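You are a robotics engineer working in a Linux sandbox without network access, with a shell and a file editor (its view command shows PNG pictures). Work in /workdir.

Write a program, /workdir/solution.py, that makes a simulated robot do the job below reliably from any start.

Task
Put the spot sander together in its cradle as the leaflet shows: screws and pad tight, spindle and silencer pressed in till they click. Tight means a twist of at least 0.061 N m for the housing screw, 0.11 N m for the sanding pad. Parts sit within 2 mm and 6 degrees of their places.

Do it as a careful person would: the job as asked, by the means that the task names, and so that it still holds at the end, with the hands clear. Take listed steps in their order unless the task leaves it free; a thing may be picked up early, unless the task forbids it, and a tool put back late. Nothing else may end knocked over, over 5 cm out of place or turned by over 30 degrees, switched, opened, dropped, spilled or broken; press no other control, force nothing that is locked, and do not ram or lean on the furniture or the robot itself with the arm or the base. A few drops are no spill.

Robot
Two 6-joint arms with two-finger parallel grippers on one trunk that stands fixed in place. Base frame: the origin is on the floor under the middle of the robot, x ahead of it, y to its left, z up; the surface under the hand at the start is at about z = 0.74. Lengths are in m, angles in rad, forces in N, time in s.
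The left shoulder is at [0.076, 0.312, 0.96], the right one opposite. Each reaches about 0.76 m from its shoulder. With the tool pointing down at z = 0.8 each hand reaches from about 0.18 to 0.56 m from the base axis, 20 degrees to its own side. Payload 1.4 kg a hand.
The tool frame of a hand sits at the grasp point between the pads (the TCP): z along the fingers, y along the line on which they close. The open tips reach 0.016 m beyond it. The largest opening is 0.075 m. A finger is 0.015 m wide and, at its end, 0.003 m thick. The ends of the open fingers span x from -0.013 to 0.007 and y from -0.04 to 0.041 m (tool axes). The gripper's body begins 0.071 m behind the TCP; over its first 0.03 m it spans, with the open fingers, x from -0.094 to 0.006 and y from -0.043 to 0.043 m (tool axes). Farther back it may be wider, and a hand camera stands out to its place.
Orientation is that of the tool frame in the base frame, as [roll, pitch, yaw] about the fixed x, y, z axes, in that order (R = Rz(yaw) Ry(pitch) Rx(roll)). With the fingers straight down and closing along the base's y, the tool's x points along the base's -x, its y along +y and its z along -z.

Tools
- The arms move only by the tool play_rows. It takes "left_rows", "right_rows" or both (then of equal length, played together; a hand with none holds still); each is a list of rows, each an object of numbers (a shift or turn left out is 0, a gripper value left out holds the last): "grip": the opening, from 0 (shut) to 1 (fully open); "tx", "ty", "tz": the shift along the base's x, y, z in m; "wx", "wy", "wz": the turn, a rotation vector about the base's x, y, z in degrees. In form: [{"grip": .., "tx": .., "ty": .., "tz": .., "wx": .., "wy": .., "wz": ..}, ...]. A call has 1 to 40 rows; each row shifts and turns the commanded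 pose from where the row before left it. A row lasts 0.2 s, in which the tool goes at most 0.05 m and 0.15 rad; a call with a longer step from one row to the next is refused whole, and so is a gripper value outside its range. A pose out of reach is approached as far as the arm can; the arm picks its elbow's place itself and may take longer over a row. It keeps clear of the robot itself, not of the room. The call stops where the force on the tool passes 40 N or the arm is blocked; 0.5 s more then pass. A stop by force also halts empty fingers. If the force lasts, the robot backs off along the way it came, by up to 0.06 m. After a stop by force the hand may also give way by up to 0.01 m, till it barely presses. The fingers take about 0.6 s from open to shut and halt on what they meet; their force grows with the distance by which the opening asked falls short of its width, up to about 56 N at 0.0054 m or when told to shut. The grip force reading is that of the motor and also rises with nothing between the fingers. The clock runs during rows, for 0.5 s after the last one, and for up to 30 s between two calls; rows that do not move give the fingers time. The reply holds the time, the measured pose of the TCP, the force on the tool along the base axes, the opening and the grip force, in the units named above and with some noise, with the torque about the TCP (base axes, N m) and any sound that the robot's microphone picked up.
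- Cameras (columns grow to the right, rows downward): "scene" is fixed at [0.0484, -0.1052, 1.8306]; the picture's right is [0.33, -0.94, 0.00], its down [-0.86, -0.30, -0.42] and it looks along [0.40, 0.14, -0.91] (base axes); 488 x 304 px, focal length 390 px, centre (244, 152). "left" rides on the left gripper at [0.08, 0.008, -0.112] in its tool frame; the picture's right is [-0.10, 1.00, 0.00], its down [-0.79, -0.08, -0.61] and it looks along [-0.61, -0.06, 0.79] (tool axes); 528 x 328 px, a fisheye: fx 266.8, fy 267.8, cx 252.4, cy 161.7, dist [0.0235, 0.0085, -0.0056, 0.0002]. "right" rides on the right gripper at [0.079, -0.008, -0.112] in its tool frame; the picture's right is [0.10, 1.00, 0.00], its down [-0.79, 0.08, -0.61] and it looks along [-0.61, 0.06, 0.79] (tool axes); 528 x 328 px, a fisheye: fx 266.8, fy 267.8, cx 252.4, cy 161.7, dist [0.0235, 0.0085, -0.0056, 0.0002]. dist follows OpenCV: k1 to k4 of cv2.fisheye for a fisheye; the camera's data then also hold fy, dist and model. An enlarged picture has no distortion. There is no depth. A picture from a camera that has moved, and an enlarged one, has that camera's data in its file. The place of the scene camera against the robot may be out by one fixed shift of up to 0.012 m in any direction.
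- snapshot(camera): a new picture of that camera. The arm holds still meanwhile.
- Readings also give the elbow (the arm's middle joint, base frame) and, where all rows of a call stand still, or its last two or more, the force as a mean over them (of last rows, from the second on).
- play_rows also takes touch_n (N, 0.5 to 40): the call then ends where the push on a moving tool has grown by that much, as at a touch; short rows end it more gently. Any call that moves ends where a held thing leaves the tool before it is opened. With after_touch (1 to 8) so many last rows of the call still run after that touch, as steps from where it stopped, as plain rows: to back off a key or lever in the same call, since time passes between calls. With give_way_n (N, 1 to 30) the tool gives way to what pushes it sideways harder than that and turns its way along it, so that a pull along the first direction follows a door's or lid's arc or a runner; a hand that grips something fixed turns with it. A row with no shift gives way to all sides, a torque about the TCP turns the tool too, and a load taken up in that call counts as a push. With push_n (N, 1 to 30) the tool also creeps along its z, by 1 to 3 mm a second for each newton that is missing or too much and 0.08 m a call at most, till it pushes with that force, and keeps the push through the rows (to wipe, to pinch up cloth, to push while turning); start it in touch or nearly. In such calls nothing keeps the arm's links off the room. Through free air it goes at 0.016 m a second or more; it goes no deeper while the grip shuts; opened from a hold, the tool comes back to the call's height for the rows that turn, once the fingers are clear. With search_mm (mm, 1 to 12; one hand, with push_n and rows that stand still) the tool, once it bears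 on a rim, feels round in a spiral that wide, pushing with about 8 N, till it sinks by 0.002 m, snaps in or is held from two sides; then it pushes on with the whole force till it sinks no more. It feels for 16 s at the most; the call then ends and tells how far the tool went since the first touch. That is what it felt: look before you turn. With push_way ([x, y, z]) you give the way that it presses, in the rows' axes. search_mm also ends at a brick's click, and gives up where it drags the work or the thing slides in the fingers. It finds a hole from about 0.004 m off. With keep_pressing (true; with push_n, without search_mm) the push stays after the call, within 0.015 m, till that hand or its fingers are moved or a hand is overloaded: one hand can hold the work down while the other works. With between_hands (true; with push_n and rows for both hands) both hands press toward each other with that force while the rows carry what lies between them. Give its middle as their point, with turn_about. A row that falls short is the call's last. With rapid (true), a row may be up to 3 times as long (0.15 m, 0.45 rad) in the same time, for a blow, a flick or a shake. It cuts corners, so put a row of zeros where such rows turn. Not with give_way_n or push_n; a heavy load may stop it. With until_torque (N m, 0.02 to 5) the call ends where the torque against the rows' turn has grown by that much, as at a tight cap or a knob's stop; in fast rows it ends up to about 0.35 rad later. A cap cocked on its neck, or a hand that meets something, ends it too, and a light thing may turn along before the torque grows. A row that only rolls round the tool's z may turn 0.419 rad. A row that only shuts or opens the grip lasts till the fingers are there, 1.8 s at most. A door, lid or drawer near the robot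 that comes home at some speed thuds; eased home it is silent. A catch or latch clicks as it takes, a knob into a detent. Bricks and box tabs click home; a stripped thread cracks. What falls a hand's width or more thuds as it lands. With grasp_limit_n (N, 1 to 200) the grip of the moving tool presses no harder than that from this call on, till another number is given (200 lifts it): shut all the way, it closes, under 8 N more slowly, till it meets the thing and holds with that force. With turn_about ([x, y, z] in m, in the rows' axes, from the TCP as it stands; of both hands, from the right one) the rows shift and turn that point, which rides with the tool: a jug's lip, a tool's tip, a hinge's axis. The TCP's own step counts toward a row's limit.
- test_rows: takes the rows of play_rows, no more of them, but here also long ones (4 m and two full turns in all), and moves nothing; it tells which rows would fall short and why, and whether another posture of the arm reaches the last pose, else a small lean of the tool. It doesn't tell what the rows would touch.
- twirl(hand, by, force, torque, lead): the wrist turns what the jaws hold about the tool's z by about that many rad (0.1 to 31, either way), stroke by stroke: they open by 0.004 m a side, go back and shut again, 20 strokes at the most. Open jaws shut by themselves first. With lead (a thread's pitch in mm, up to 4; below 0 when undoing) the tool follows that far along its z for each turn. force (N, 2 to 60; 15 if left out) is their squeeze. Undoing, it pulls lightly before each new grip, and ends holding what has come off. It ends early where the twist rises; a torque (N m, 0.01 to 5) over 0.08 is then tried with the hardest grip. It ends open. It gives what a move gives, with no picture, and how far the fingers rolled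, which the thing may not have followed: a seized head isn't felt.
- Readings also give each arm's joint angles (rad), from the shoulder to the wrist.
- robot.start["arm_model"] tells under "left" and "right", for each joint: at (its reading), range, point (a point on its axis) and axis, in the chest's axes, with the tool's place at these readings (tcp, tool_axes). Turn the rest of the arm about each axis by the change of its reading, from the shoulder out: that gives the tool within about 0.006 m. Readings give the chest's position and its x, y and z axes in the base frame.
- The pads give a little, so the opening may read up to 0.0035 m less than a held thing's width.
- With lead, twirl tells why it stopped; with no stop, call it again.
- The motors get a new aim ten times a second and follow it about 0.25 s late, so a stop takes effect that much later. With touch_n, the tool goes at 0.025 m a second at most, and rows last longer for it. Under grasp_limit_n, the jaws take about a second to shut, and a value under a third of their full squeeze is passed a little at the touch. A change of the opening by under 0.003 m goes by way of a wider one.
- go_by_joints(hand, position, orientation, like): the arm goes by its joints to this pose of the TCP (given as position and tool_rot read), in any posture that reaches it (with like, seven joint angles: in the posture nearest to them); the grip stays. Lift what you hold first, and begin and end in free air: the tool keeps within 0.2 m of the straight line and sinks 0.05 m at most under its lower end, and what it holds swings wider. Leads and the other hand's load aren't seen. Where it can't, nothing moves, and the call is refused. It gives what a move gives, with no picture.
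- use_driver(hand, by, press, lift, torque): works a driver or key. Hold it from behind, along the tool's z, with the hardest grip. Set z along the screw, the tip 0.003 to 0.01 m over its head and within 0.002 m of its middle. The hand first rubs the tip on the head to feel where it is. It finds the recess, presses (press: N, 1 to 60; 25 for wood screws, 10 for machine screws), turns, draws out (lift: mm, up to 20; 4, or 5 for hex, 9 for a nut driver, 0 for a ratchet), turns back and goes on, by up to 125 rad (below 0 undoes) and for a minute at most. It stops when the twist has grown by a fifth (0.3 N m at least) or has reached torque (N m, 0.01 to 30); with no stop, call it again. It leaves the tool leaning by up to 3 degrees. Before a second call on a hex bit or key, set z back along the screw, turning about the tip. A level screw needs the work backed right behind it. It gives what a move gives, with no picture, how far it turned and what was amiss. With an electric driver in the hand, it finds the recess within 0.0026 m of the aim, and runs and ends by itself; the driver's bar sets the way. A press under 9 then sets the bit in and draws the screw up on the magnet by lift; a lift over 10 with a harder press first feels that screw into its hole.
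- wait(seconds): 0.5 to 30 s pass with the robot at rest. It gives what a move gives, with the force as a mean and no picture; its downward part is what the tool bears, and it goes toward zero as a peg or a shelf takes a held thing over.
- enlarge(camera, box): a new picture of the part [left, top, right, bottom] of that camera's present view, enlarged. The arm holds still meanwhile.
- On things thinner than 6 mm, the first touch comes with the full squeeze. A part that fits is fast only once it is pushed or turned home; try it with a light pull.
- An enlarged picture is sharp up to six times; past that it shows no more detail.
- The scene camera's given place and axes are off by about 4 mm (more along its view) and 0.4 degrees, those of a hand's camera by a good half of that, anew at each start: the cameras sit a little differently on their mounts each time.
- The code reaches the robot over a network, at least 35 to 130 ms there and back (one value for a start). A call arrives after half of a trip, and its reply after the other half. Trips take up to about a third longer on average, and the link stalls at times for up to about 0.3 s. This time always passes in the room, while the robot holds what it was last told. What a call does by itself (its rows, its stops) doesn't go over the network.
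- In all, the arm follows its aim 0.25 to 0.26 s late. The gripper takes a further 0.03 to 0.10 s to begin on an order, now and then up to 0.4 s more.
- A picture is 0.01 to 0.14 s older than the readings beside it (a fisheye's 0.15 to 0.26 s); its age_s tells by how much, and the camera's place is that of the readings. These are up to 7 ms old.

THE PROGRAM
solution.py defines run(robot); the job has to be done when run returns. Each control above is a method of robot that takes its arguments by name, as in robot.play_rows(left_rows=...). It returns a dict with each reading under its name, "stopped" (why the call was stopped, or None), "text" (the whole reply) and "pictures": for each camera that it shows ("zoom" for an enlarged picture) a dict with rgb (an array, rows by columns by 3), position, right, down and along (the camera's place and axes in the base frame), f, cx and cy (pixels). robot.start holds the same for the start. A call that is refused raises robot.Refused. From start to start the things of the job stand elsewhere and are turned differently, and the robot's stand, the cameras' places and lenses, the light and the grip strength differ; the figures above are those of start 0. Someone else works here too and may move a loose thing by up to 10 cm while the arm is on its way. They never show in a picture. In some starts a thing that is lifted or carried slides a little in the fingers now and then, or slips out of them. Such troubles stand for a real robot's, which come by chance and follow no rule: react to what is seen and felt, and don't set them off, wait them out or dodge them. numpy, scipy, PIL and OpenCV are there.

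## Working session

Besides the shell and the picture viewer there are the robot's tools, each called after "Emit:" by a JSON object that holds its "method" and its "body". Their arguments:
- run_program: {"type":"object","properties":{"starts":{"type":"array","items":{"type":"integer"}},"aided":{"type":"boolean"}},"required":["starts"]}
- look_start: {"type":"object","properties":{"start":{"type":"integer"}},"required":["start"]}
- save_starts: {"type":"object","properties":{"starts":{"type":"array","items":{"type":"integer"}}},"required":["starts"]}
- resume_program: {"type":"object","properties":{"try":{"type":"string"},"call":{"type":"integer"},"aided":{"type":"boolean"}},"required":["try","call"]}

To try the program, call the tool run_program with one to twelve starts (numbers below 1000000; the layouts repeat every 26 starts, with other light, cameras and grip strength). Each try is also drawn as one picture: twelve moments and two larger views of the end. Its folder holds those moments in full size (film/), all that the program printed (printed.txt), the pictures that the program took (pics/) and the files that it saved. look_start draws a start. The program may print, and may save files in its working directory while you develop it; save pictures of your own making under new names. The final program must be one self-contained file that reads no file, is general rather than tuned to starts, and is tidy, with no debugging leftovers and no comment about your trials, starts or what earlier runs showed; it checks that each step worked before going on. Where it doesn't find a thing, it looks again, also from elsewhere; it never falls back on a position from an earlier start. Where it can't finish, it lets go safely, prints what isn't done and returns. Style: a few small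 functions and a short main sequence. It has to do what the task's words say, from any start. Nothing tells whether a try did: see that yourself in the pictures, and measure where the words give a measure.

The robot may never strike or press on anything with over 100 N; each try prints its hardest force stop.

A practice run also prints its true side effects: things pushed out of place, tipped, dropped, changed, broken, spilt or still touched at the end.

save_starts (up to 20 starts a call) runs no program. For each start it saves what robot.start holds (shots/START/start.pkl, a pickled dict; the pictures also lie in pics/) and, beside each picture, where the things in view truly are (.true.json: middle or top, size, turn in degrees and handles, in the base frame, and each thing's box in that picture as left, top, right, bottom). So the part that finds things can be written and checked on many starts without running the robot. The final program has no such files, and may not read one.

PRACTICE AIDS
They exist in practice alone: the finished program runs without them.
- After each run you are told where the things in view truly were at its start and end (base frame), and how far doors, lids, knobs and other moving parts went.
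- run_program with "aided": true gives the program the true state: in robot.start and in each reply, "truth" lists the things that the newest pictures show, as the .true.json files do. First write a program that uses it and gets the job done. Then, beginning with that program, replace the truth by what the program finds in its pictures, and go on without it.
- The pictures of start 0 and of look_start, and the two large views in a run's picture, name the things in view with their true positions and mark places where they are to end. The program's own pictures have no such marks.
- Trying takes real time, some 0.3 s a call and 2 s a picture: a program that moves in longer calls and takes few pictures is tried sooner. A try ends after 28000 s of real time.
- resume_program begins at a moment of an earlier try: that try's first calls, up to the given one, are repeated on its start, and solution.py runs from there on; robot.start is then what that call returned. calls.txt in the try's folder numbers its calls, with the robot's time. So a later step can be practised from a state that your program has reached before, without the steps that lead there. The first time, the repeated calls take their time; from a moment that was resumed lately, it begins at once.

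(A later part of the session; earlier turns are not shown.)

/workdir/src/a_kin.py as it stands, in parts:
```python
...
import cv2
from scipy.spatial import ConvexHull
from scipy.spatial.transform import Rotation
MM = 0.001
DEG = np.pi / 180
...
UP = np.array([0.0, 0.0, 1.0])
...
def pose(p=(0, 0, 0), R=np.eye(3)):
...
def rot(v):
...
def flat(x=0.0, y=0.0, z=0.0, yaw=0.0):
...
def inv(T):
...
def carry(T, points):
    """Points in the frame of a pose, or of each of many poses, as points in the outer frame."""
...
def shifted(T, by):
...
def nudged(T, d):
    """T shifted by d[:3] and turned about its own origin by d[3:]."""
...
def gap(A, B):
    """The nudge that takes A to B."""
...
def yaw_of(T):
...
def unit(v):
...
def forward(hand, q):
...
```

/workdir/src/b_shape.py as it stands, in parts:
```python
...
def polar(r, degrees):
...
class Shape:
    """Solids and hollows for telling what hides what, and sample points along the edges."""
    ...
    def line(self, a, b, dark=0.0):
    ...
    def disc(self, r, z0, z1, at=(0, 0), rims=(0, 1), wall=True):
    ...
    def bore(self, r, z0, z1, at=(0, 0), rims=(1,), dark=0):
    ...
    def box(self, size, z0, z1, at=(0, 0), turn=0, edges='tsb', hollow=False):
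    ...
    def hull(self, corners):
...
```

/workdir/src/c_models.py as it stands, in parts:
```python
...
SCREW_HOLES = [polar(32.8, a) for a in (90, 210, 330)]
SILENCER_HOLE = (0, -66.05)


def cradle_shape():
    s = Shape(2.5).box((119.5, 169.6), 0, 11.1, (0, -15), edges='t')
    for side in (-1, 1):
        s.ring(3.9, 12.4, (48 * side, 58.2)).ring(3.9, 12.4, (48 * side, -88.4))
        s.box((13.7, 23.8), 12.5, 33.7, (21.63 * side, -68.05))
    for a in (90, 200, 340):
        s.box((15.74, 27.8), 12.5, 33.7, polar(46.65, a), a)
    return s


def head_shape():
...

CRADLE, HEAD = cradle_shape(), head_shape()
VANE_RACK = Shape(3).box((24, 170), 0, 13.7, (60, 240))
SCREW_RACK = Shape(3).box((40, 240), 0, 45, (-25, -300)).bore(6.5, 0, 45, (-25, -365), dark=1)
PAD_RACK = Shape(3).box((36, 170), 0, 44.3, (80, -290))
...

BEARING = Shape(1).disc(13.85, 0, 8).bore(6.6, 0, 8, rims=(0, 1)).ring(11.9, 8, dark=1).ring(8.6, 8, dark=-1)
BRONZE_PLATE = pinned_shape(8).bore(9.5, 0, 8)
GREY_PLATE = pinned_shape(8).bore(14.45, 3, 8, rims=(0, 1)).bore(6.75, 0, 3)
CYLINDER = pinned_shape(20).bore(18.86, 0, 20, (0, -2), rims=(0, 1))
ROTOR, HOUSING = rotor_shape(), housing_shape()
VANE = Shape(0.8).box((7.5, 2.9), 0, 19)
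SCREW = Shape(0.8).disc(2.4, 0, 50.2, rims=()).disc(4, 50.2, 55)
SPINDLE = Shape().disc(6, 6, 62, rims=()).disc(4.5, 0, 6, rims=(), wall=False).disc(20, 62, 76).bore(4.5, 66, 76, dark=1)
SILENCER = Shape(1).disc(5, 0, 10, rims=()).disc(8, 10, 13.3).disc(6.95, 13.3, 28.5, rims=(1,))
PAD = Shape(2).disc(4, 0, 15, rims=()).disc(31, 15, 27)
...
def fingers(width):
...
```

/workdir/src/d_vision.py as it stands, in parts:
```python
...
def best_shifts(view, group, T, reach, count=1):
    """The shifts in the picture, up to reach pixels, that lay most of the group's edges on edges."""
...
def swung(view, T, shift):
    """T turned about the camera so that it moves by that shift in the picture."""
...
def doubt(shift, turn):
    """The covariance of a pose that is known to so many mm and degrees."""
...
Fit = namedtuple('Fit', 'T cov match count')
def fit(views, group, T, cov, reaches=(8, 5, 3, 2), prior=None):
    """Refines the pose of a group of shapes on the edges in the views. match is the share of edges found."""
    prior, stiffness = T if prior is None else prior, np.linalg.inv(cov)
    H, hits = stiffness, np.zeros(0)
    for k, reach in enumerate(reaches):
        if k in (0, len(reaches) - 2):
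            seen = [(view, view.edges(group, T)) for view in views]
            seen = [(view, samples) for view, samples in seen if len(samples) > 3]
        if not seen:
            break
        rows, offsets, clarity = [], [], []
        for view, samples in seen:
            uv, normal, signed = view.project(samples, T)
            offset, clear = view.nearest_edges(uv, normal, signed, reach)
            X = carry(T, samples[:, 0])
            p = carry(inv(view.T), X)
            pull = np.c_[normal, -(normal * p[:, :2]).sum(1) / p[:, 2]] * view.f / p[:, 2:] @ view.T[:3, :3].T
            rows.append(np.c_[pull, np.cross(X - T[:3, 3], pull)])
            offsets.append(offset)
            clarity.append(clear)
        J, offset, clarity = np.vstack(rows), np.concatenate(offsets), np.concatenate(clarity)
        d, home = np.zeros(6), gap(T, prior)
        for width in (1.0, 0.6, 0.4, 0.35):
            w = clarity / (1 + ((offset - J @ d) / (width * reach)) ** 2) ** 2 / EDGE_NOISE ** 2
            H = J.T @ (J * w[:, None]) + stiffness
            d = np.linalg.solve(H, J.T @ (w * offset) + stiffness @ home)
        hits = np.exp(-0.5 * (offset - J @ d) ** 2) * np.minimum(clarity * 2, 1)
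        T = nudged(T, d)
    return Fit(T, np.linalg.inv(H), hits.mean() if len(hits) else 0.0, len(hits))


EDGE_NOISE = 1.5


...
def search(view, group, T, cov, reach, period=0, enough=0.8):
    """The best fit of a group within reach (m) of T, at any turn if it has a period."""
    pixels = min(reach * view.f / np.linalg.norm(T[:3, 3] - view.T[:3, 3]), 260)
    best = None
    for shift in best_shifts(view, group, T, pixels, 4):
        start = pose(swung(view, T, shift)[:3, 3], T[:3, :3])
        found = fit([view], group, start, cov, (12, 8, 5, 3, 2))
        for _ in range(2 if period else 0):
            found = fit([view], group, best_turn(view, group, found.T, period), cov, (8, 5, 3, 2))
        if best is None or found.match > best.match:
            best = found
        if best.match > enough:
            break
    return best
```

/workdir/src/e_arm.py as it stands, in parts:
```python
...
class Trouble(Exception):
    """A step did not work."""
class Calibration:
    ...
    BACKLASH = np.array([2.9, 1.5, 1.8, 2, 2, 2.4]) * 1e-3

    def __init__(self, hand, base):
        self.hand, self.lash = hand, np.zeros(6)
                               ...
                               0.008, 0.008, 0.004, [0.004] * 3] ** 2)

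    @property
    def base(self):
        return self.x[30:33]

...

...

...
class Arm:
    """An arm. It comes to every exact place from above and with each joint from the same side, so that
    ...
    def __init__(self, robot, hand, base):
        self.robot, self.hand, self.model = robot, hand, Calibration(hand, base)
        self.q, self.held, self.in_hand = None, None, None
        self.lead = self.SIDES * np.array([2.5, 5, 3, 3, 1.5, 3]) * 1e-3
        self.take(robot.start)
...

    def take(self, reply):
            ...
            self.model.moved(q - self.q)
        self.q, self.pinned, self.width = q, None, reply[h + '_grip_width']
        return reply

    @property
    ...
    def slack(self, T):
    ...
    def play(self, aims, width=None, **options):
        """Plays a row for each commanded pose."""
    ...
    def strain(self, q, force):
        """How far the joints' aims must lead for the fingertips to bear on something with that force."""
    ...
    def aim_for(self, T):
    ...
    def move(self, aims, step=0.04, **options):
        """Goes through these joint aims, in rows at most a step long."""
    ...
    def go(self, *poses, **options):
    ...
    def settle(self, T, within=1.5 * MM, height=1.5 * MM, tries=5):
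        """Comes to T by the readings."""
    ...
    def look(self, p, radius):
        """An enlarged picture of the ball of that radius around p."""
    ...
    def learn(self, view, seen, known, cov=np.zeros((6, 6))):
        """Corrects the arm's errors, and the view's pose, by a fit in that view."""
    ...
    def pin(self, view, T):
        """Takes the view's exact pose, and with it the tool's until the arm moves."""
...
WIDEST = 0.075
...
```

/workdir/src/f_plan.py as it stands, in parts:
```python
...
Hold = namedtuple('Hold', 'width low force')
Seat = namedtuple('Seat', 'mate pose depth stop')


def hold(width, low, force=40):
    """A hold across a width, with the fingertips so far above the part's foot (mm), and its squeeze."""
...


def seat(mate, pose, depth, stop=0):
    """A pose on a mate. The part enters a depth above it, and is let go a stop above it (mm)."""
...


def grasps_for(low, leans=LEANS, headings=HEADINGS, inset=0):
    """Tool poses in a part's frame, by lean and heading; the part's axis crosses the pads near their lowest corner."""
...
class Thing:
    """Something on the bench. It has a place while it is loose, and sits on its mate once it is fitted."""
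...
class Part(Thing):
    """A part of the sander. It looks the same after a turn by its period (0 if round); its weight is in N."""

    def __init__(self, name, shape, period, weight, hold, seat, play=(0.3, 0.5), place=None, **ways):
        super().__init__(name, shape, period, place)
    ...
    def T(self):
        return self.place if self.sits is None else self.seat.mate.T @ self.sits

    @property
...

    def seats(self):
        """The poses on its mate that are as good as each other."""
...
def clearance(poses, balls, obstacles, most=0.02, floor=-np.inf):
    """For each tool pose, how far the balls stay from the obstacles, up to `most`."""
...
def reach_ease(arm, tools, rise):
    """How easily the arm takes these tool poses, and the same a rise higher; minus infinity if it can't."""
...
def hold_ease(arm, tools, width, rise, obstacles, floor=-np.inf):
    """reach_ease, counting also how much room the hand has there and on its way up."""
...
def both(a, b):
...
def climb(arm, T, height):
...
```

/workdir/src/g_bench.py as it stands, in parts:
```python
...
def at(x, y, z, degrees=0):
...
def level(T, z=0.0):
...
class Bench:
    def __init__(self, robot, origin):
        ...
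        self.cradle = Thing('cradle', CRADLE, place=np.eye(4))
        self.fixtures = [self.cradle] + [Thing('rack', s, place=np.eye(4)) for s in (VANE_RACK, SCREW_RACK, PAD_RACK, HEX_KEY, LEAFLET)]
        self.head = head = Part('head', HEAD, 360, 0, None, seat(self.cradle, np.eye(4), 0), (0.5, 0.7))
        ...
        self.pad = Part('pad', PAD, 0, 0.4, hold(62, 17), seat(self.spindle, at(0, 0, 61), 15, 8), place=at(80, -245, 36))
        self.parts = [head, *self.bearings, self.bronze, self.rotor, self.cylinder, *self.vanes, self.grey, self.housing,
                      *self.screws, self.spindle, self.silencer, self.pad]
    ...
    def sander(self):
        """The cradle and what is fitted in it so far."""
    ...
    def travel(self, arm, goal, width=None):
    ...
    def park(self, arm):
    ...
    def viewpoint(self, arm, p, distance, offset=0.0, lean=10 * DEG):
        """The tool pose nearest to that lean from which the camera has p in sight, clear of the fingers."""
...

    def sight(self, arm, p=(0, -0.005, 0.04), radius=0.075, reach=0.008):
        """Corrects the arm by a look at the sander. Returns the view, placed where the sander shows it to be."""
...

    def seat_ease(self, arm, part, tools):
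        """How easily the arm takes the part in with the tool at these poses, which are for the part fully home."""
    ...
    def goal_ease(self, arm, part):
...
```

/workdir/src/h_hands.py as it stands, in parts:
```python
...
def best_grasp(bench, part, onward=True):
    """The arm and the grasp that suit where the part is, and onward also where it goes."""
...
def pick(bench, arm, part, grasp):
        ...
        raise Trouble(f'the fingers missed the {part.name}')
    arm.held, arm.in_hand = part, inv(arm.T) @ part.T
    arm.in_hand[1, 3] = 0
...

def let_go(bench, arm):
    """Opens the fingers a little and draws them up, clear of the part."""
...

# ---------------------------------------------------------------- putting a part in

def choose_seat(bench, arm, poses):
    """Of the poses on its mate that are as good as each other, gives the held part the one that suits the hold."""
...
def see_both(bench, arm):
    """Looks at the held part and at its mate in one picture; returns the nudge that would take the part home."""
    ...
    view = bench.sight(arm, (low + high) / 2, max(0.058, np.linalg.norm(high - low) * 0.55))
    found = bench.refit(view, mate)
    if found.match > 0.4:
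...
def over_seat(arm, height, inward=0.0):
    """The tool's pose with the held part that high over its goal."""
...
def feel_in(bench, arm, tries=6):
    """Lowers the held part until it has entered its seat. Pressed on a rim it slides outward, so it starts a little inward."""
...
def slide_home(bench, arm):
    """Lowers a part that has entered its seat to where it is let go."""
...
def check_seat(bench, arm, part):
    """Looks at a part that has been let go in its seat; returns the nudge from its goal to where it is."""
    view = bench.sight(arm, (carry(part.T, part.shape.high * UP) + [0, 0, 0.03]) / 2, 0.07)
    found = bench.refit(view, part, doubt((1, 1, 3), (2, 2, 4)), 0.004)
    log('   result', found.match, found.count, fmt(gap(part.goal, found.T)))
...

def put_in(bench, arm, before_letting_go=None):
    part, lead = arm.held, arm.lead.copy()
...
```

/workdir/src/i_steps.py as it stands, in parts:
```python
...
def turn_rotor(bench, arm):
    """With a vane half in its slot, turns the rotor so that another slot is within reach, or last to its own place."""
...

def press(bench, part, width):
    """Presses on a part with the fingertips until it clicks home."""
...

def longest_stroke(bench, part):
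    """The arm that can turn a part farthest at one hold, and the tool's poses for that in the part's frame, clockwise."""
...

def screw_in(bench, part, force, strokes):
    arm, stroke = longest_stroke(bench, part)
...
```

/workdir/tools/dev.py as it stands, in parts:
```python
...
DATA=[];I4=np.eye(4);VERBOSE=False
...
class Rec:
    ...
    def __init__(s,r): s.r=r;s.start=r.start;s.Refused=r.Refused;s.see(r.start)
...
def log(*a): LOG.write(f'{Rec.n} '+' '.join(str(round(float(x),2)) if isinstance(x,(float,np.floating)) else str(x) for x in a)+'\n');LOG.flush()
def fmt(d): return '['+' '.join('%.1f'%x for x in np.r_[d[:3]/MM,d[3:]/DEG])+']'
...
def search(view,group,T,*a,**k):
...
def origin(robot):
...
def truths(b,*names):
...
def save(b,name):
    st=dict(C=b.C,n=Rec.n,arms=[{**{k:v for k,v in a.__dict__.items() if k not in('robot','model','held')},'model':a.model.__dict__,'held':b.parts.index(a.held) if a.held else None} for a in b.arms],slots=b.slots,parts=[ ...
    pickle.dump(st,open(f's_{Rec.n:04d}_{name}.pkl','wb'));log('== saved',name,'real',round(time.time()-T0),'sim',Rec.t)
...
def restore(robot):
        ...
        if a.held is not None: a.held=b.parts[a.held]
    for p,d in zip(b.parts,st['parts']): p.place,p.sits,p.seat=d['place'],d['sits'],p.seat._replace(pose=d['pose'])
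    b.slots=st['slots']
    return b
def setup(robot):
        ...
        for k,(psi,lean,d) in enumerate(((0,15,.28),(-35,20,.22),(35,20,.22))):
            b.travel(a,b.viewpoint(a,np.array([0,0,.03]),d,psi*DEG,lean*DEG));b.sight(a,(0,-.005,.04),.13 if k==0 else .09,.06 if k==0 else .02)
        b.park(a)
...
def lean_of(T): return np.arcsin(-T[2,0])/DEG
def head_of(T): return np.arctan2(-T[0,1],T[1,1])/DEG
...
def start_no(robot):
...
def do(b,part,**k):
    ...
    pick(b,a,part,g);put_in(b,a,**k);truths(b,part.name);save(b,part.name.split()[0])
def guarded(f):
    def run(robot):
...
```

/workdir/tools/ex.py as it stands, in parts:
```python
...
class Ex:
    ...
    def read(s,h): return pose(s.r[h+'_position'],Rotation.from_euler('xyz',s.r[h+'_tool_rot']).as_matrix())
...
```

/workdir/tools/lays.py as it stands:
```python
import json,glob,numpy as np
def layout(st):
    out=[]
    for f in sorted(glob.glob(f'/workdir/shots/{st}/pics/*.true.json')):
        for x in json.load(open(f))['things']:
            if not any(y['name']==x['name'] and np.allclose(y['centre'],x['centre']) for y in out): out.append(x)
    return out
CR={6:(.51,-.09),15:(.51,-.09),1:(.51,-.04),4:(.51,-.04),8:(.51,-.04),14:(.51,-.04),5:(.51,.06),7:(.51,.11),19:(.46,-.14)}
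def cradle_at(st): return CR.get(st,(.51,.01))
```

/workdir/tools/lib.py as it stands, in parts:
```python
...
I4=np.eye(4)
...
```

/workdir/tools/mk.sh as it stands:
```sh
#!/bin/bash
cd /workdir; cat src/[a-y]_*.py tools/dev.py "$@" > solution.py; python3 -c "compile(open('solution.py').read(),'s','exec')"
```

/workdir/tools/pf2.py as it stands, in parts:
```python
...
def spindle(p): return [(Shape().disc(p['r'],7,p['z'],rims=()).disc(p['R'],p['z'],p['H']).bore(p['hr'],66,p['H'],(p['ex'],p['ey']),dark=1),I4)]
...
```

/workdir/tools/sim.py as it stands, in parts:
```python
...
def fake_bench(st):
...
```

View /workdir/v/a.png

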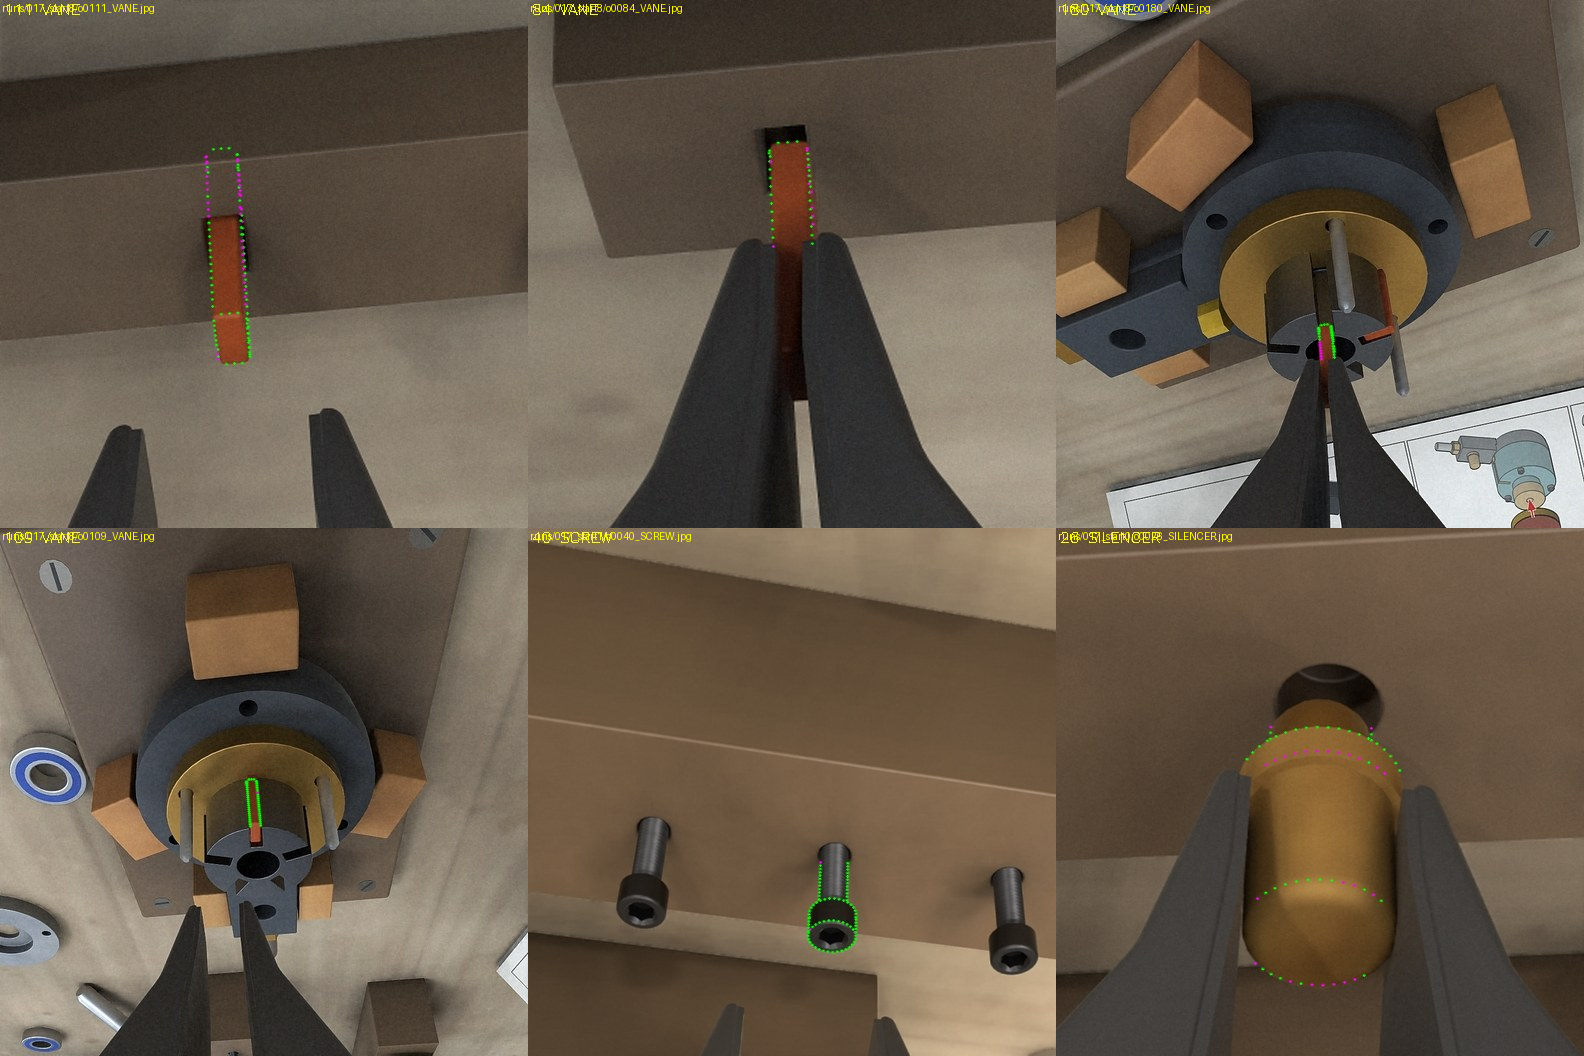

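```bash
cd /workdir
cat > tools/ed.py <<'EOF'
def sub(f,a,b):
    f='/workdir/'+(f if '/' in f else next('src/'+x for x in __import__('os').listdir('/workdir/src') if x.startswith(f+'_')))
    s=open(f).read(); assert s.count(a)==1,(f,a,s.count(a)); open(f,'w').write(s.replace(a,b))
def span(f,a,b,new):
    f='/workdir/'+(f if '/' in f else next('src/'+x for x in __import__('os').listdir('/workdir/src') if x.startswith(f+'_')))
    s=open(f).read(); assert s.count(a)==1,(f,a,s.count(a)); i=s.index(a); j=s.index(b,i+1) if b else len(s); open(f,'w').write(s[:i]+new+s[j:])
EOF
python3 - <<'EOF'
exec(open('/workdir/tools/ed.py').read())
span('c','VANE_RACK =','BEARING =','''VANE_RACK, SCREW_RACK, PAD_RACK = rack_shapes()
HEX_KEY = Shape().box((30, 74), 104, 130, (0, -53), edges='').disc(5, 40, 110, (0, -53), rims=(), wall=False)
LEAFLET = Shape().hull([(x, y, z) for x, z in ((180, 0), (270, 285), (350, 0)) for y in (-290, 200)])
TRUNK = Shape().box((390, 900), -100, 140, edges='')

''')
sub('c','''CRADLE, HEAD = cradle_shape(), head_shape()''','''def rack_shapes():
    vanes = Shape(2).box((24, 170), 0, 13.7, edges='ts')
    for y in VANE_PLACES:
        vanes.box((8.2, 3.6), 7, 14, (0, y), edges='t', hollow=True)
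    screws = Shape(2.5).box((40, 240), 0, 45, edges='ts').bore(6.5, 0, 45, (0, -65), dark=1).bore(5.5, 36, 45, (0, -2), dark=1)
    for y in SCREW_PLACES:
        screws.bore(2.8, 9, 45, (0, y), dark=1)
    return vanes, screws, Shape(2.5).box((36, 170), 0, 44.3, edges='ts').bore(4.5, 36, 44.3, (0, 45), dark=1)


CRADLE, HEAD = cradle_shape(), head_shape()''')
sub('c','''SILENCER_HOLE = (0, -66.05)
''','''SILENCER_HOLE = (0, -66.05)
VANE_PLACES, SCREW_PLACES = (-68, -34, 0, 34, 68), (100, 68, 36)
''')
sub('c','''Shape(1).disc(5, 0, 10, rims=()).disc(8, 10, 13.3).disc(6.95, 13.3, 28.5, rims=(1,))''','''Shape(1).disc(5, 0, 9, rims=(0,)).disc(8, 9, 13.3).disc(6.95, 13.3, 28.5, rims=(1,))''')
sub('c','''s = Shape(2.5).box((119.5, 169.6), 0, 11.1, (0, -15), edges='t')''','''s = Shape(2.5).box((119.5, 169.6), 0, 11.1, (0, -15), edges='t')''')
# fit: depth of small shapes is not trusted
sub('d','''    H, hits = stiffness, np.zeros(0)
''','''    H, hits = stiffness, np.zeros(0)
    size = np.ptp([carry(at, [shape.low, shape.high]) for shape, at in group], axis=(0, 1))[:2].min()
''')
sub('d','''        d, home = np.zeros(6), gap(T, prior)
        for width in (1.0, 0.6, 0.4, 0.35):
            w = clarity / (1 + ((offset - J @ d) / (width * reach)) ** 2) ** 2 / EDGE_NOISE ** 2
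            H = J.T @ (J * w[:, None]) + stiffness
            d = np.linalg.solve(H, J.T @ (w * offset) + stiffness @ home)
        hits = np.exp(-0.5 * (offset - J @ d) ** 2) * np.minimum(clarity * 2, 1)
        T = nudged(T, d)
    return Fit(T, np.linalg.inv(H), hits.mean() if len(hits) else 0.0, len(hits))


EDGE_NOISE = 1.5
''','''        J = np.c_[J, J[:, :3] @ (T[:3, 3] - views[0].T[:3, 3]) * SIZE_NOISE / abs(size)]
        d, home = np.zeros(7), np.r_[gap(T, prior), 0]
        for width in (1.0, 0.6, 0.4, 0.35):
            w = clarity / (1 + ((offset - J @ d) / (width * reach)) ** 2) ** 2 / EDGE_NOISE ** 2
            H = J.T @ (J * w[:, None]) + stiffness
            d = np.linalg.solve(H, J.T @ (w * offset) + stiffness @ home)
        hits = np.exp(-0.5 * (offset - J @ d) ** 2) * np.minimum(clarity * 2, 1)
        T = nudged(T, d[:6])
    return Fit(T, np.linalg.inv(H)[:6, :6], hits.mean() if len(hits) else 0.0, len(hits))


EDGE_NOISE, SIZE_NOISE = 1.5, 0.12 * MM
''')
sub('d','''    prior, stiffness = T if prior is None else prior, np.linalg.inv(cov)
''','''    prior, stiffness = T if prior is None else prior, block_diag(np.linalg.inv(cov), 1)
''')
sub('d','''    """Refines the pose of a group of shapes on the edges in the views. match is the share of edges found."""
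''','''    """Refines the pose of a group of shapes on the edges in the views. match is the share of edges found.

    A seventh unknown, the group's size, keeps a small thing's distance from being trusted too much.
    """
''')
sub('d','''    size = np.ptp([carry(at, [shape.low, shape.high]) for shape, at in group], axis=(0, 1))[:2].min()
''','''    size = max((shape.high - shape.low)[:2].min() for shape, _ in group)
''')
sub('d','/ abs(size)]','/ size]')
sub('a','from scipy.spatial import ConvexHull','from scipy.linalg import block_diag\nfrom scipy.spatial import ConvexHull')
sub('d','''    for shift in best_shifts(view, group, T, pixels, 4):
        start = pose(swung(view, T, shift)[:3, 3], T[:3, :3])
        found = fit([view], group, start, cov, (12, 8, 5, 3, 2))
''','''    for shift in best_shifts(view, group, T, pixels, 6):
        start = pose(swung(view, T, shift)[:3, 3], T[:3, :3])
        found = fit([view], group, start, cov, (12, 8, 5, 3, 2), T)
''')
sub('d','''found.T, period), cov, (8, 5, 3, 2))''','''found.T, period), cov, (8, 5, 3, 2))''')
# arm: sounds
sub('e','''        self.q, self.pinned, self.width = q, None, reply[h + '_grip_width']
''','''        self.q, self.pinned, self.width = q, None, reply[h + '_grip_width']
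        self.heard += ' '.join(line for line in reply.get('text', '').splitlines() if line.startswith('heard'))
''')
sub('e','''        self.q, self.held, self.in_hand = None, None, None
''','''        self.q, self.held, self.in_hand, self.heard = None, None, None, ''
''')
span('f','    def __init__(self, name, shape, period, weight','    @property\n    def T','''    def __init__(self, name, shape, period, weight, hold, seat, play=(0.3, 0.5), rack=None, **ways):
        super().__init__(name, shape, period)
        self.weight, self.hold, self.seat, self.rack = weight, hold, seat, rack
        self.play = doubt((play[0], play[0], 0.1), (0.1, 0.1, play[1]))
        self.grasps = grasps_for(hold.low, **ways) if hold else None

''')
sub('f','''        return self.place if self.sits is None else self.seat.mate.T @ self.sits
''','''        if self.sits is not None:
            return self.seat.mate.T @ self.sits
        return self.rack.thing.T @ self.rack.pose if self.rack else self.place
''')
span('f','    @property\n    def sunk','    def seats','')
span('f',"Seat = namedtuple",'def hold','''Seat = namedtuple('Seat', 'mate pose depth stop fast')
Rack = namedtuple('Rack', 'thing pose')


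''')
span('f','def seat(','def grasps_for','''def seat(mate, pose, depth, stop=0, fast=None):
    """A pose on a mate. The part enters a depth above it and is let go a stop above it (mm); fast is what then holds it."""
    return Seat(mate, pose, depth * MM, stop * MM, fast)


''')
span('g',"        self.fixtures =",'        self.parts =','''        self.racks = vanes, screws, pads = [Thing(name, shape, place=at(*xy, 0)) for name, shape, xy in (
            ('vane rack', VANE_RACK, (60, 240)), ('screw rack', SCREW_RACK, (-25, -300)), ('pad rack', PAD_RACK, (80, -290)))]
        self.fixtures = [self.cradle, *self.racks, Thing('key', HEX_KEY, place=pads.T), Thing('leaflet', LEAFLET, place=np.eye(4)),
                         Thing('trunk', TRUNK, place=flat(*-origin[:2]))]
        self.head = head = Part('head', HEAD, 360, 0, None, seat(self.cradle, np.eye(4), 0), (0.5, 0.7))
        self.bronze = Part('bronze plate', BRONZE_PLATE, 360, 2, hold(56, 0.5), seat(head, at(0, 0, 38), 34))
        self.rotor = Part('rotor', ROTOR, 72, 1, hold(32, 12), seat(self.bronze, at(0, 0, 6, -90), 2), (0.6, 4))
        self.cylinder = Part('cylinder', CYLINDER, 360, 2.4, hold(56, 8), seat(head, at(0, 0, 46), 26))
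        self.slots = [at(*polar(12.9, a), 2, a) for a in range(0, 360, 72)]
        self.vanes = [Part('vane', VANE, 180, 0, hold(2.9, 11.5, 20), seat(self.rotor, slot, 20, 11), (1, 2),
                           Rack(vanes, at(0, y, 7)), headings=(0, np.pi)) for slot, y in zip(self.slots, VANE_PLACES)]
        self.grey = Part('grey plate', GREY_PLATE, 360, 1, hold(56, 0.5), seat(head, at(0, 0, 66), 6))
        self.bearings = [Part('bearing', BEARING, 0, 0.3, hold(28, 2.8), seat(head, at(0, 0, 35), 3)),
                         Part('bearing', BEARING, 0, 0.3, hold(28, 2.8), seat(self.grey, at(0, 0, 3), 5, 2))]
        self.housing = Part('housing', HOUSING, 360, 2.3, hold(36, 45, 50), seat(head, at(0, 0, 38), 36), (0.4, 1))
        self.screws = [Part('screw', SCREW, 0, 0.1, hold(8, 48.5), seat(self.housing, at(*hole, -6.2), 50, 5.2, 'thread'),
                            rack=Rack(screws, at(0, y, 9))) for hole, y in zip(SCREW_HOLES, SCREW_PLACES)]
        self.spindle = Part('spindle', SPINDLE, 0, 2, hold(40, 68, 50), seat(self.housing, at(0, 0, -6), 62, 4, 'click'),
                            leans=np.arange(-30, 115, 6) * DEG, inset=5 * MM)
        self.silencer = Part('silencer', SILENCER, 0, 0.3, hold(13.9, 18), seat(head, at(*SILENCER_HOLE, 28.7), 8, 1.5, 'click'),
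                             rack=Rack(screws, at(0, -2, 36)))
        self.pad = Part('pad', PAD, 0, 0.4, hold(62, 17), seat(self.spindle, at(0, 0, 65), 11, 8, 'thread'), rack=Rack(pads, at(0, 45, 36)))
''')
span('g','    def sight(','    def seat_ease','''    def sight_on(self, arm, things, p, radius, reach, cov=np.zeros((6, 6))):
        """Corrects the arm by a look at things that stand together, the first of them at a place known to cov.
        Returns the view, placed where they show it to be."""
        base = things[0]
        view = self.look(arm, np.array(p), radius, *things)
        for reach in (reach, 2.5 * reach):
            found = search(view, [(t.shape, inv(base.T) @ t.T) for t in things], base.T, doubt(10, 3), reach, enough=0.65)
            if found.match > 0.5:
                break
        if found.match < 0.42:
            raise Trouble(f'the {base.name} is out of sight')
        seen_from = inv(found.T) @ view.T
        base.place = arm.learn(view, found, base.T, cov)
        arm.pin(view, base.T @ seen_from)
        return view

    def sight(self, arm, p=(0, -0.005, 0.04), radius=0.075, reach=0.008):
        return self.sight_on(arm, self.sander(), p, radius, reach)

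    def refit(self, view, part, among, cov, reach=0):
        """Measures in such a view how one of those things stands."""
        others = view.blockers
        view.blockers = others + [(t.shape, t.T, 0.3 * MM) for t in among if t is not part]
        found = search(view, part.group, part.T, cov, reach, enough=0.6) if reach else fit([view], part.group, part.T, cov, (6, 4, 3, 2))
        view.blockers = others
        return found

    def locate(self, arm, part, reach):
        """Finds a part in its rack, or a loose one within reach of where it was; tells whether it showed."""
        if part.rack:
            things = [part.rack.thing] + [p for p in self.parts if p.rack and p.rack.thing is part.rack.thing]
            top = carry(part.T, part.shape.high * UP * 0.7)
            view = self.sight_on(arm, things, top, 0.05, reach, doubt((2, 2, 0.1), (0.1, 0.1, 0.5)))
            found = self.refit(view, part, things, doubt((0.4, 0.4, 0.15), (0.5, 0.5, 1)))
            log('   in rack', found.match, fmt(gap(part.T, found.T)), fp(part.rack.thing.T))
            if found.match > 0.4:
                part.rack = part.rack._replace(pose=inv(part.rack.thing.T) @ found.T)
            return found.match > 0.4
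        view = self.look(arm, carry(part.T, part.shape.middle), part.shape.radius + reach + 0.004, part)
        found = search(view, part.group, part.T, doubt(10, (3, 3, 10)), reach + 0.002)
        if found.match < 0.55:
            return False
        rest = flat(*found.T[:2, 3], part.T[2, 3], yaw_of(found.T @ inv(part.T))) @ pose(R=part.T[:3, :3])
        part.place = arm.learn(view, found, rest, doubt((100, 100, 0.2), (0.2, 0.2, 90)))
        return True

''')
span('h',"    arm.held, arm.in_hand = part","def let_go",'''    arm.held, arm.in_hand = part, squared(part, inv(arm.T) @ part.T)
    log('   width', arm.width * 1e3, 'in hand err', fmt(gap(inv(grasp), arm.in_hand)))
    rise = 0.015 + (part.rack.thing.shape.high[2] - part.T[2, 3] if part.rack else 0)
    part.rack = None
    arm.go(*climb(arm, arm.T, arm.T[2, 3] + rise), step=0.012)
    before = arm.in_hand
    log('   held', see_held(bench, arm).match, fmt(gap(before, arm.in_hand)))


def squared(part, in_hand):
    """A part's pose in the tool frame once the pads have centred it and set it square."""
    turn = [np.arcsin(in_hand[1, 2]), 0, 0] * np.sign(in_hand[2, 2])
    R = rot(np.cross(in_hand[:3, 2], unit(in_hand[:3, 2] * [1, 0, 1]))) @ in_hand[:3, :3]
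    if part.shape is VANE:
        R = rot(np.cross(R[:, 1], [0, np.sign(R[1, 1]), 0])) @ R
    grip = part.hold.low * UP
    return pose(carry(in_hand, grip) * [1, 0, 1] - R @ grip, R)


def see_held(bench, arm, view=None):
    """Measures how the part sits in the fingers. It may have slid down, or turned between the pads."""
    part, T = arm.held, arm.T @ arm.in_hand
    view = view or bench.look(arm, carry(T, part.shape.middle), part.shape.radius + 0.008, part)
    closing, axis = arm.T[:3, 1], T[:3, 2]
    cov = doubt((0.3, 0.3, 1.5), 0.4)
    cov[3:, 3:] += (1.5 * DEG) ** 2 * (np.outer(closing, closing) + np.outer(axis, axis) * (part.shape is not VANE))
    to_foot = np.eye(6)
    to_foot[:3, 3:] = np.cross(axis * part.hold.low, np.eye(3)).T
    found = search(view, part.group, T, to_foot @ cov @ to_foot.T, 0.004, enough=0.6)
    if found.match > 0.45:
        arm.in_hand = inv(arm.T) @ found.T
    return found


''')
sub('h',"    turn = [np.arcsin(in_hand[1, 2]), 0, 0] * np.sign(in_hand[2, 2])\n","")
sub('h','''# ---------------------------------------------------------------- putting a part in
''','''def better_place(bench, arm):
    """A free place on the table for the held part, from where a hand can take it on to its seat."""
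    part, obstacles = arm.held, bench.obstacles()
    own = pose(part.place[2, 3] * UP, part.place[:3, :3])
    own = shifted(own, -carry(own, part.shape.middle) * [1, 1, 0])
    spots = np.array([flat(x, y) for x in np.arange(-0.19, 0.13, 0.02) for y in np.arange(-0.4, 0.41, 0.02)])
    ring = np.array([(*polar(part.shape.radius * k, a), 0.01, 0) for a in range(0, 360, 30) for k in (0.5, 1)])
    room = clearance(spots, ring, obstacles, 0.035)
    chosen = []
    for k in np.argsort(-room + 0.02 * np.abs(spots[:, 1, 3])):
        if room[k] > 0.012 and all(np.linalg.norm(spots[k, :2, 3] - T[:2, 3]) > 0.045 for T in chosen):
            chosen.append(spots[k])
    places = np.array([T @ flat(yaw=a * DEG) @ own for T in chosen[:24] for a in range(0, 360, 12)])
    ease = hold_ease(arm, places @ inv(arm.in_hand), part.hold.width, 0.03, obstacles)
    places, ease = places[ease > -np.inf], ease[ease > -np.inf]
    if not len(places):
        return part.place
    onward = np.full(len(places), -9.0)
    for other in bench.arms:
        goal = bench.goal_ease(other, part)
        if goal.max() > -np.inf:
            able = goal > goal.max() - 0.8
            onward = np.maximum(onward, both(reach_ease(other, places[:, None] @ part.grasps[able], 0.03), goal[able]).max(1))
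    best = []
    for k in np.argsort(-both(ease, onward))[:30:3]:
        part.place = places[k]
        best.append((both(ease[k], max(best_grasp(bench, part)[2], -9)), k))
        if best[-1][0] > 0.6:
            break
    log('   better place', best, fp(places[max(best)[1]]))
    return places[max(best)[1]]


def set_down(bench, arm, place):
    part = arm.held
    T = place @ inv(arm.in_hand)
    bench.travel(arm, shifted(T, 0.02 * UP))
    arm.go(shifted(T, -0.005 * UP), step=0.004)
    part.place = shifted(place, (arm.T[:3, 3] - T[:3, 3]) * [1, 1, 0])
    let_go(bench, arm)


def fetch(bench, part):
    """Takes a part with a hold that suits its seat, if need be by way of another place; returns the arm."""
    for relays in range(4):
        arm, grasp, ease = best_grasp(bench, part)
        log('#####', part.name, arm.hand, 'ease', ease, 'lean', lean_of(grasp))
        direct = ease > (0 if relays == 0 and not part.rack else -9)
        if not direct:
            arm, grasp, ease = best_grasp(bench, part, onward=False)
        if ease == -np.inf:
            break
        pick(bench, arm, part, grasp)
        if direct:
            return arm
        set_down(bench, arm, better_place(bench, arm))
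    raise Trouble(f'no hand can take the {part.name} to its seat')


# ---------------------------------------------------------------- putting a part in
''')
sub('h','found = bench.refit(view, mate)','found = bench.refit(view, mate, bench.sander(), mate.play)')
sub('h','found = bench.refit(view, part, doubt((1, 1, 3), (2, 2, 4)), 0.004)','found = bench.refit(view, part, bench.sander(), doubt((0.5, 0.5, 3), (2, 2, 4)), 0.004)')
span('h','def put_in','',"""def click_home(bench, arm):
    \"\"\"Presses the held part down, ever harder, until it clicks.\"\"\"
    q = arm.aim_for(over_seat(arm, 0))
    for force in range(3, 34, 3):
        if 'snap' in arm.heard or 'click' in arm.heard:
            arm.move([q], 0.015)
            log('   clicked', fmt(see_both(bench, arm)))
            return
        arm.move([q + arm.strain(q, -force * UP)] * 2, 0.008)
        log('   force', force, fmt(gap(arm.held.goal, arm.T @ arm.in_hand)))
    arm.move([q], 0.015)
    raise Trouble(f'the {arm.held.name} does not click')


def put_in(bench, arm):
    part, lead = arm.held, arm.lead.copy()
    poses = np.array([slot @ flat(yaw=a) for slot in bench.slots for a in (0, np.pi)]) if part in bench.vanes else part.seats()
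    ease = choose_seat(bench, arm, poses)
    log('   seat ease', ease, 'heading', head_of(over_seat(arm, 0)), 'lean', lean_of(over_seat(arm, 0)))
    bench.travel(arm, over_seat(arm, part.seat.depth + 0.014))
    see_both(bench, arm)
    arm.heard = ''
    feel_in(bench, arm)
    slide_home(bench, arm)
    if part in bench.vanes:
        turn_rotor(bench, arm)
    if part.seat.fast == 'click':
        click_home(bench, arm)
    part.sits = shifted(part.seat.pose, part.seat.stop * (part.seat.fast == 'thread') * UP)
    let_go(bench, arm)
    arm.lead = lead
    match, off, T = check_seat(bench, arm, part)
    if match > 0.45:
        part.sits = level(inv(part.seat.mate.T) @ T, part.seat.pose[2, 3] + (off[2] if part.seat.fast else 0))
""")
span('i','def press(','def longest_stroke','')
span('i','def screw_in','','''def screw_in(bench, part, force, strokes, plan=()):
    arm, stroke = longest_stroke(bench, part)
    log('   stroke', arm.hand, len(stroke) * 4, 'lean', lean_of(stroke[0]), 'from', head_of(part.goal @ stroke[0]))
    bench.park(bench.other(arm))
    width = min(part.hold.width + 0.008, WIDEST)
    bench.travel(arm, shifted(part.T @ stroke[0], 0.015 * UP), width)
    plan, options, last = list(plan), {}, 1
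    for k in range(strokes):
        height = part.T[2, 3] - part.goal[2, 3]
        if k % 3 == 0 or height < 1.5 * MM:
            match, off, T = check_seat(bench, arm, part)
            truths(bench, part.name, 'spindle')
            if match > 0.45:
                part.sits = level(inv(part.seat.mate.T) @ T, part.seat.pose[2, 3] + off[2])
            height = part.T[2, 3] - part.goal[2, 3]
            if height < 0.9 * MM or options or (k > 5 and last - height < 0.05 * MM):
                if not plan:
                    break
                force, torque = plan.pop(0)
                options = dict(until_torque=torque)
            last = height
        poses = shifted(level(part.T, part.T[2, 3]), max(1.9 * MM - height, 0) * UP) @ stroke
        arm.settle(poses[0], 2 * MM, 2 * MM, 2)
        miss = gap(poses[0], arm.T)
        arm.grip(0, grasp_limit_n=force)
        held = arm.width
        reply = arm.go(*shifted(poses[[*range(0, len(poses) - 1, 1 if options else 2), -1]], -0.003 * (height > 3 * MM) * UP), **options)
        r2 = arm.play([arm.aim] * 4) if options else reply
        log('   stroke', k, force, options, fmt(miss), 'w %.1f' % (held * 1e3), 'end', fmt(gap(poses[-1], arm.T)), np.array(reply[arm.hand + '_ft_torque']),
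            np.array(r2[arm.hand + '_ft_torque']))
        arm.grip(width)
        done = np.argmin([np.linalg.norm(gap(T, arm.T)[3:]) for T in poses])
        arm.play([forward(arm.hand, arm.aim_for(T)) for T in shifted(poses[[*range(done, 0, -4), 0]], 0.012 * UP)], rapid=True)
''')
sub('tools/dev.py',"parts=[dict(place=p.place,sits=p.sits,pose=p.seat.pose) for p in b.parts])","racks=[r.place for r in b.racks],parts=[dict(place=p.place,sits=p.sits,pose=p.seat.pose,rack=p.rack and p.rack.pose) for p in b.parts])")
sub('tools/dev.py',"p.seat._replace(pose=d['pose'])\n","p.seat._replace(pose=d['pose']);p.rack=None if d['rack'] is None else p.rack._replace(pose=d['rack'])\n    for r,T in zip(b.racks,st['racks']): r.place=T\n")
span('tools/dev.py','def do(','def guarded','''def do(b,part):
    put_in(b,fetch(b,part));truths(b,part.name);save(b,part.name.split()[0])
''')
span('tools/dev.py','SIG=','def do(','''def start_no(robot): return int(os.getcwd().split('start')[-1].split('_')[0])
''')
sub('tools/dev.py',".06 if k==0 else .02)",".06 if k==0 else .03)")
EOF
cat > tools/x7.py <<'EOF'
def shots(b,a,p,r,d,tag):
    for psi,lean in((0,8),(-50,20),(50,20)):
        b.travel(a,b.viewpoint(a,np.array(p),d,psi*DEG,lean*DEG));v=a.look(np.array(p),r);DATA.append((tag,dict(rgb=v.rgb,f=v.f,cx=v.centre[0]+.5,cy=v.centre[1]+.5),v.T,v.blockers[0][1]@inv(fingers(a.width)[0][1]),a.width))
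@guarded
def run(robot):
    st=start_no(robot);b=setup(robot);save(b,'setup')
    if st==0:
        L,R=b.arms
        shots(b,L,(.06,.24,.015),.095,.22,'vanes');b.park(L)
        shots(b,R,(-.025,-.29,.04),.13,.27,'screws');shots(b,R,(-.025,-.302,.05),.03,.15,'silencer');shots(b,R,(.08,-.28,.04),.11,.24,'pads');shots(b,R,(.08,-.245,.05),.05,.15,'pad')
        shots(b,R,carry(b.spindle.T,b.spindle.shape.middle),.052,.17,'spindle');DATA.append(b.spindle.T)
        do(b,b.silencer);do(b,b.housing)
    if st in(1,4):
        do(b,b.housing);s=b.screws[1 if st==1 else 0];do(b,s);screw_in(b,s,20,30,[(45,.08),(45,.12),(45,.12),(45,.2),(56,.3),(56,1),(56,1)])
    if st in(8,9,10):
        for p in(b.bronze,b.rotor,b.cylinder,*b.vanes): do(b,p)
    if st in(3,6,19):
        for p in(b.bearings[0],b.bronze,b.rotor,b.cylinder,b.grey,b.bearings[1],b.housing,b.spindle,b.pad): do(b,p)
        screw_in(b,b.pad,8,6)
EOF
tools/mk.sh tools/x7.py; cat > tools/t3.py <<'EOF'
exec(open('/workdir/tools/sim.py').read())
fp=lambda T:fmt(gap(I4,T))
for st,n in((0,'housing'),(5,'bronze'),(4,'grey'),(7,'spindle'),(2,'spindle')):
    b=fake_bench(st);p=getattr(b,n);t=time.time()
    a,g,e=best_grasp(b,p,False);print(st,n,a.hand,e,fp(p.T),lean_of(g))
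    if e>-9: a.held=p;a.in_hand=squared(p,inv(g));print(fmt(gap(a.in_hand,inv(g))));better_place(b,a);print(time.time()-t)
    else: print([ (p.T is None,np.abs((p.T@p.grasps)[...,2,1]).min(), np.sort(a.slack(p.T@p.grasps)[np.abs((p.T@p.grasps)[...,2,1])<.12])[-3:]) for a in b.arms],[(q.name,fp(q.T)) for q in b.parts if q.T is not None and np.linalg.norm(q.T[:2,3]-p.T[:2,3])<.12])
EOF
python3 tools/t3.py
```

```text
0 housing right 0.9443860823012616 [68.00 -477.00 0.00 0.00 0.00 104.00] 18.000000000000007
[0.00 -0.00 0.00 0.00 0.00 0.00]
   better place [(np.float64(1.0706960548346562), np.int64(66))] [-130.00 -360.00 0.00 0.00 0.00 80.00]
0.7643237113952637
5 bronze left 0.8424870870007253 [143.00 253.00 0.00 -0.00 -0.00 -123.00] 29.99999999999999
[0.00 0.00 0.00 0.00 0.00 0.00]
   better place [(np.float64(0.9886996652467207), np.int64(69))] [-150.00 -180.00 0.00 -0.00 -0.00 -171.00]
1.8171906471252441
4 grey right 0.9803795203274089 [-91.00 -41.00 0.00 0.00 0.00 160.00] 11.999999999999998
[0.00 -0.00 0.00 0.00 0.00 0.00]
   better place [(np.float64(1.148383631561725), np.int64(71))] [-130.00 60.00 0.00 0.00 0.00 160.00]
1.8743195533752441
7 spindle left -inf [76.99 -146.37 4.94 39.01 68.95 -49.75] -29.99999999999998
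[(False, np.float64(0.0), array([-0.53, -0.46, -0.4 ])), (False, np.float64(0.0), array([-0.39, -0.37, -0.35]))] [('bearing', '[119.00 -81.00 0.00 0.00 0.00 0.00]'), ('screw', '[-25.00 -200.00 9.00 0.00 0.00 0.00]'), ('spindle', '[76.99 -146.37 4.94 39.01 68.95 -49.75]'), ('pad', '[80.00 -245.00 36.00 0.00 0.00 0.00]')]
2 spindle left -inf [95.30 -409.56 4.94 -94.14 27.00 120.07] -29.99999999999998
[(False, np.float64(0.0), array([-0.71, -0.71, -0.7 ])), (False, np.float64(0.0), array([1.04, 1.07, 1.1 ]))] [('spindle', '[95.30 -409.56 4.94 -94.14 27.00 120.07]')]
```

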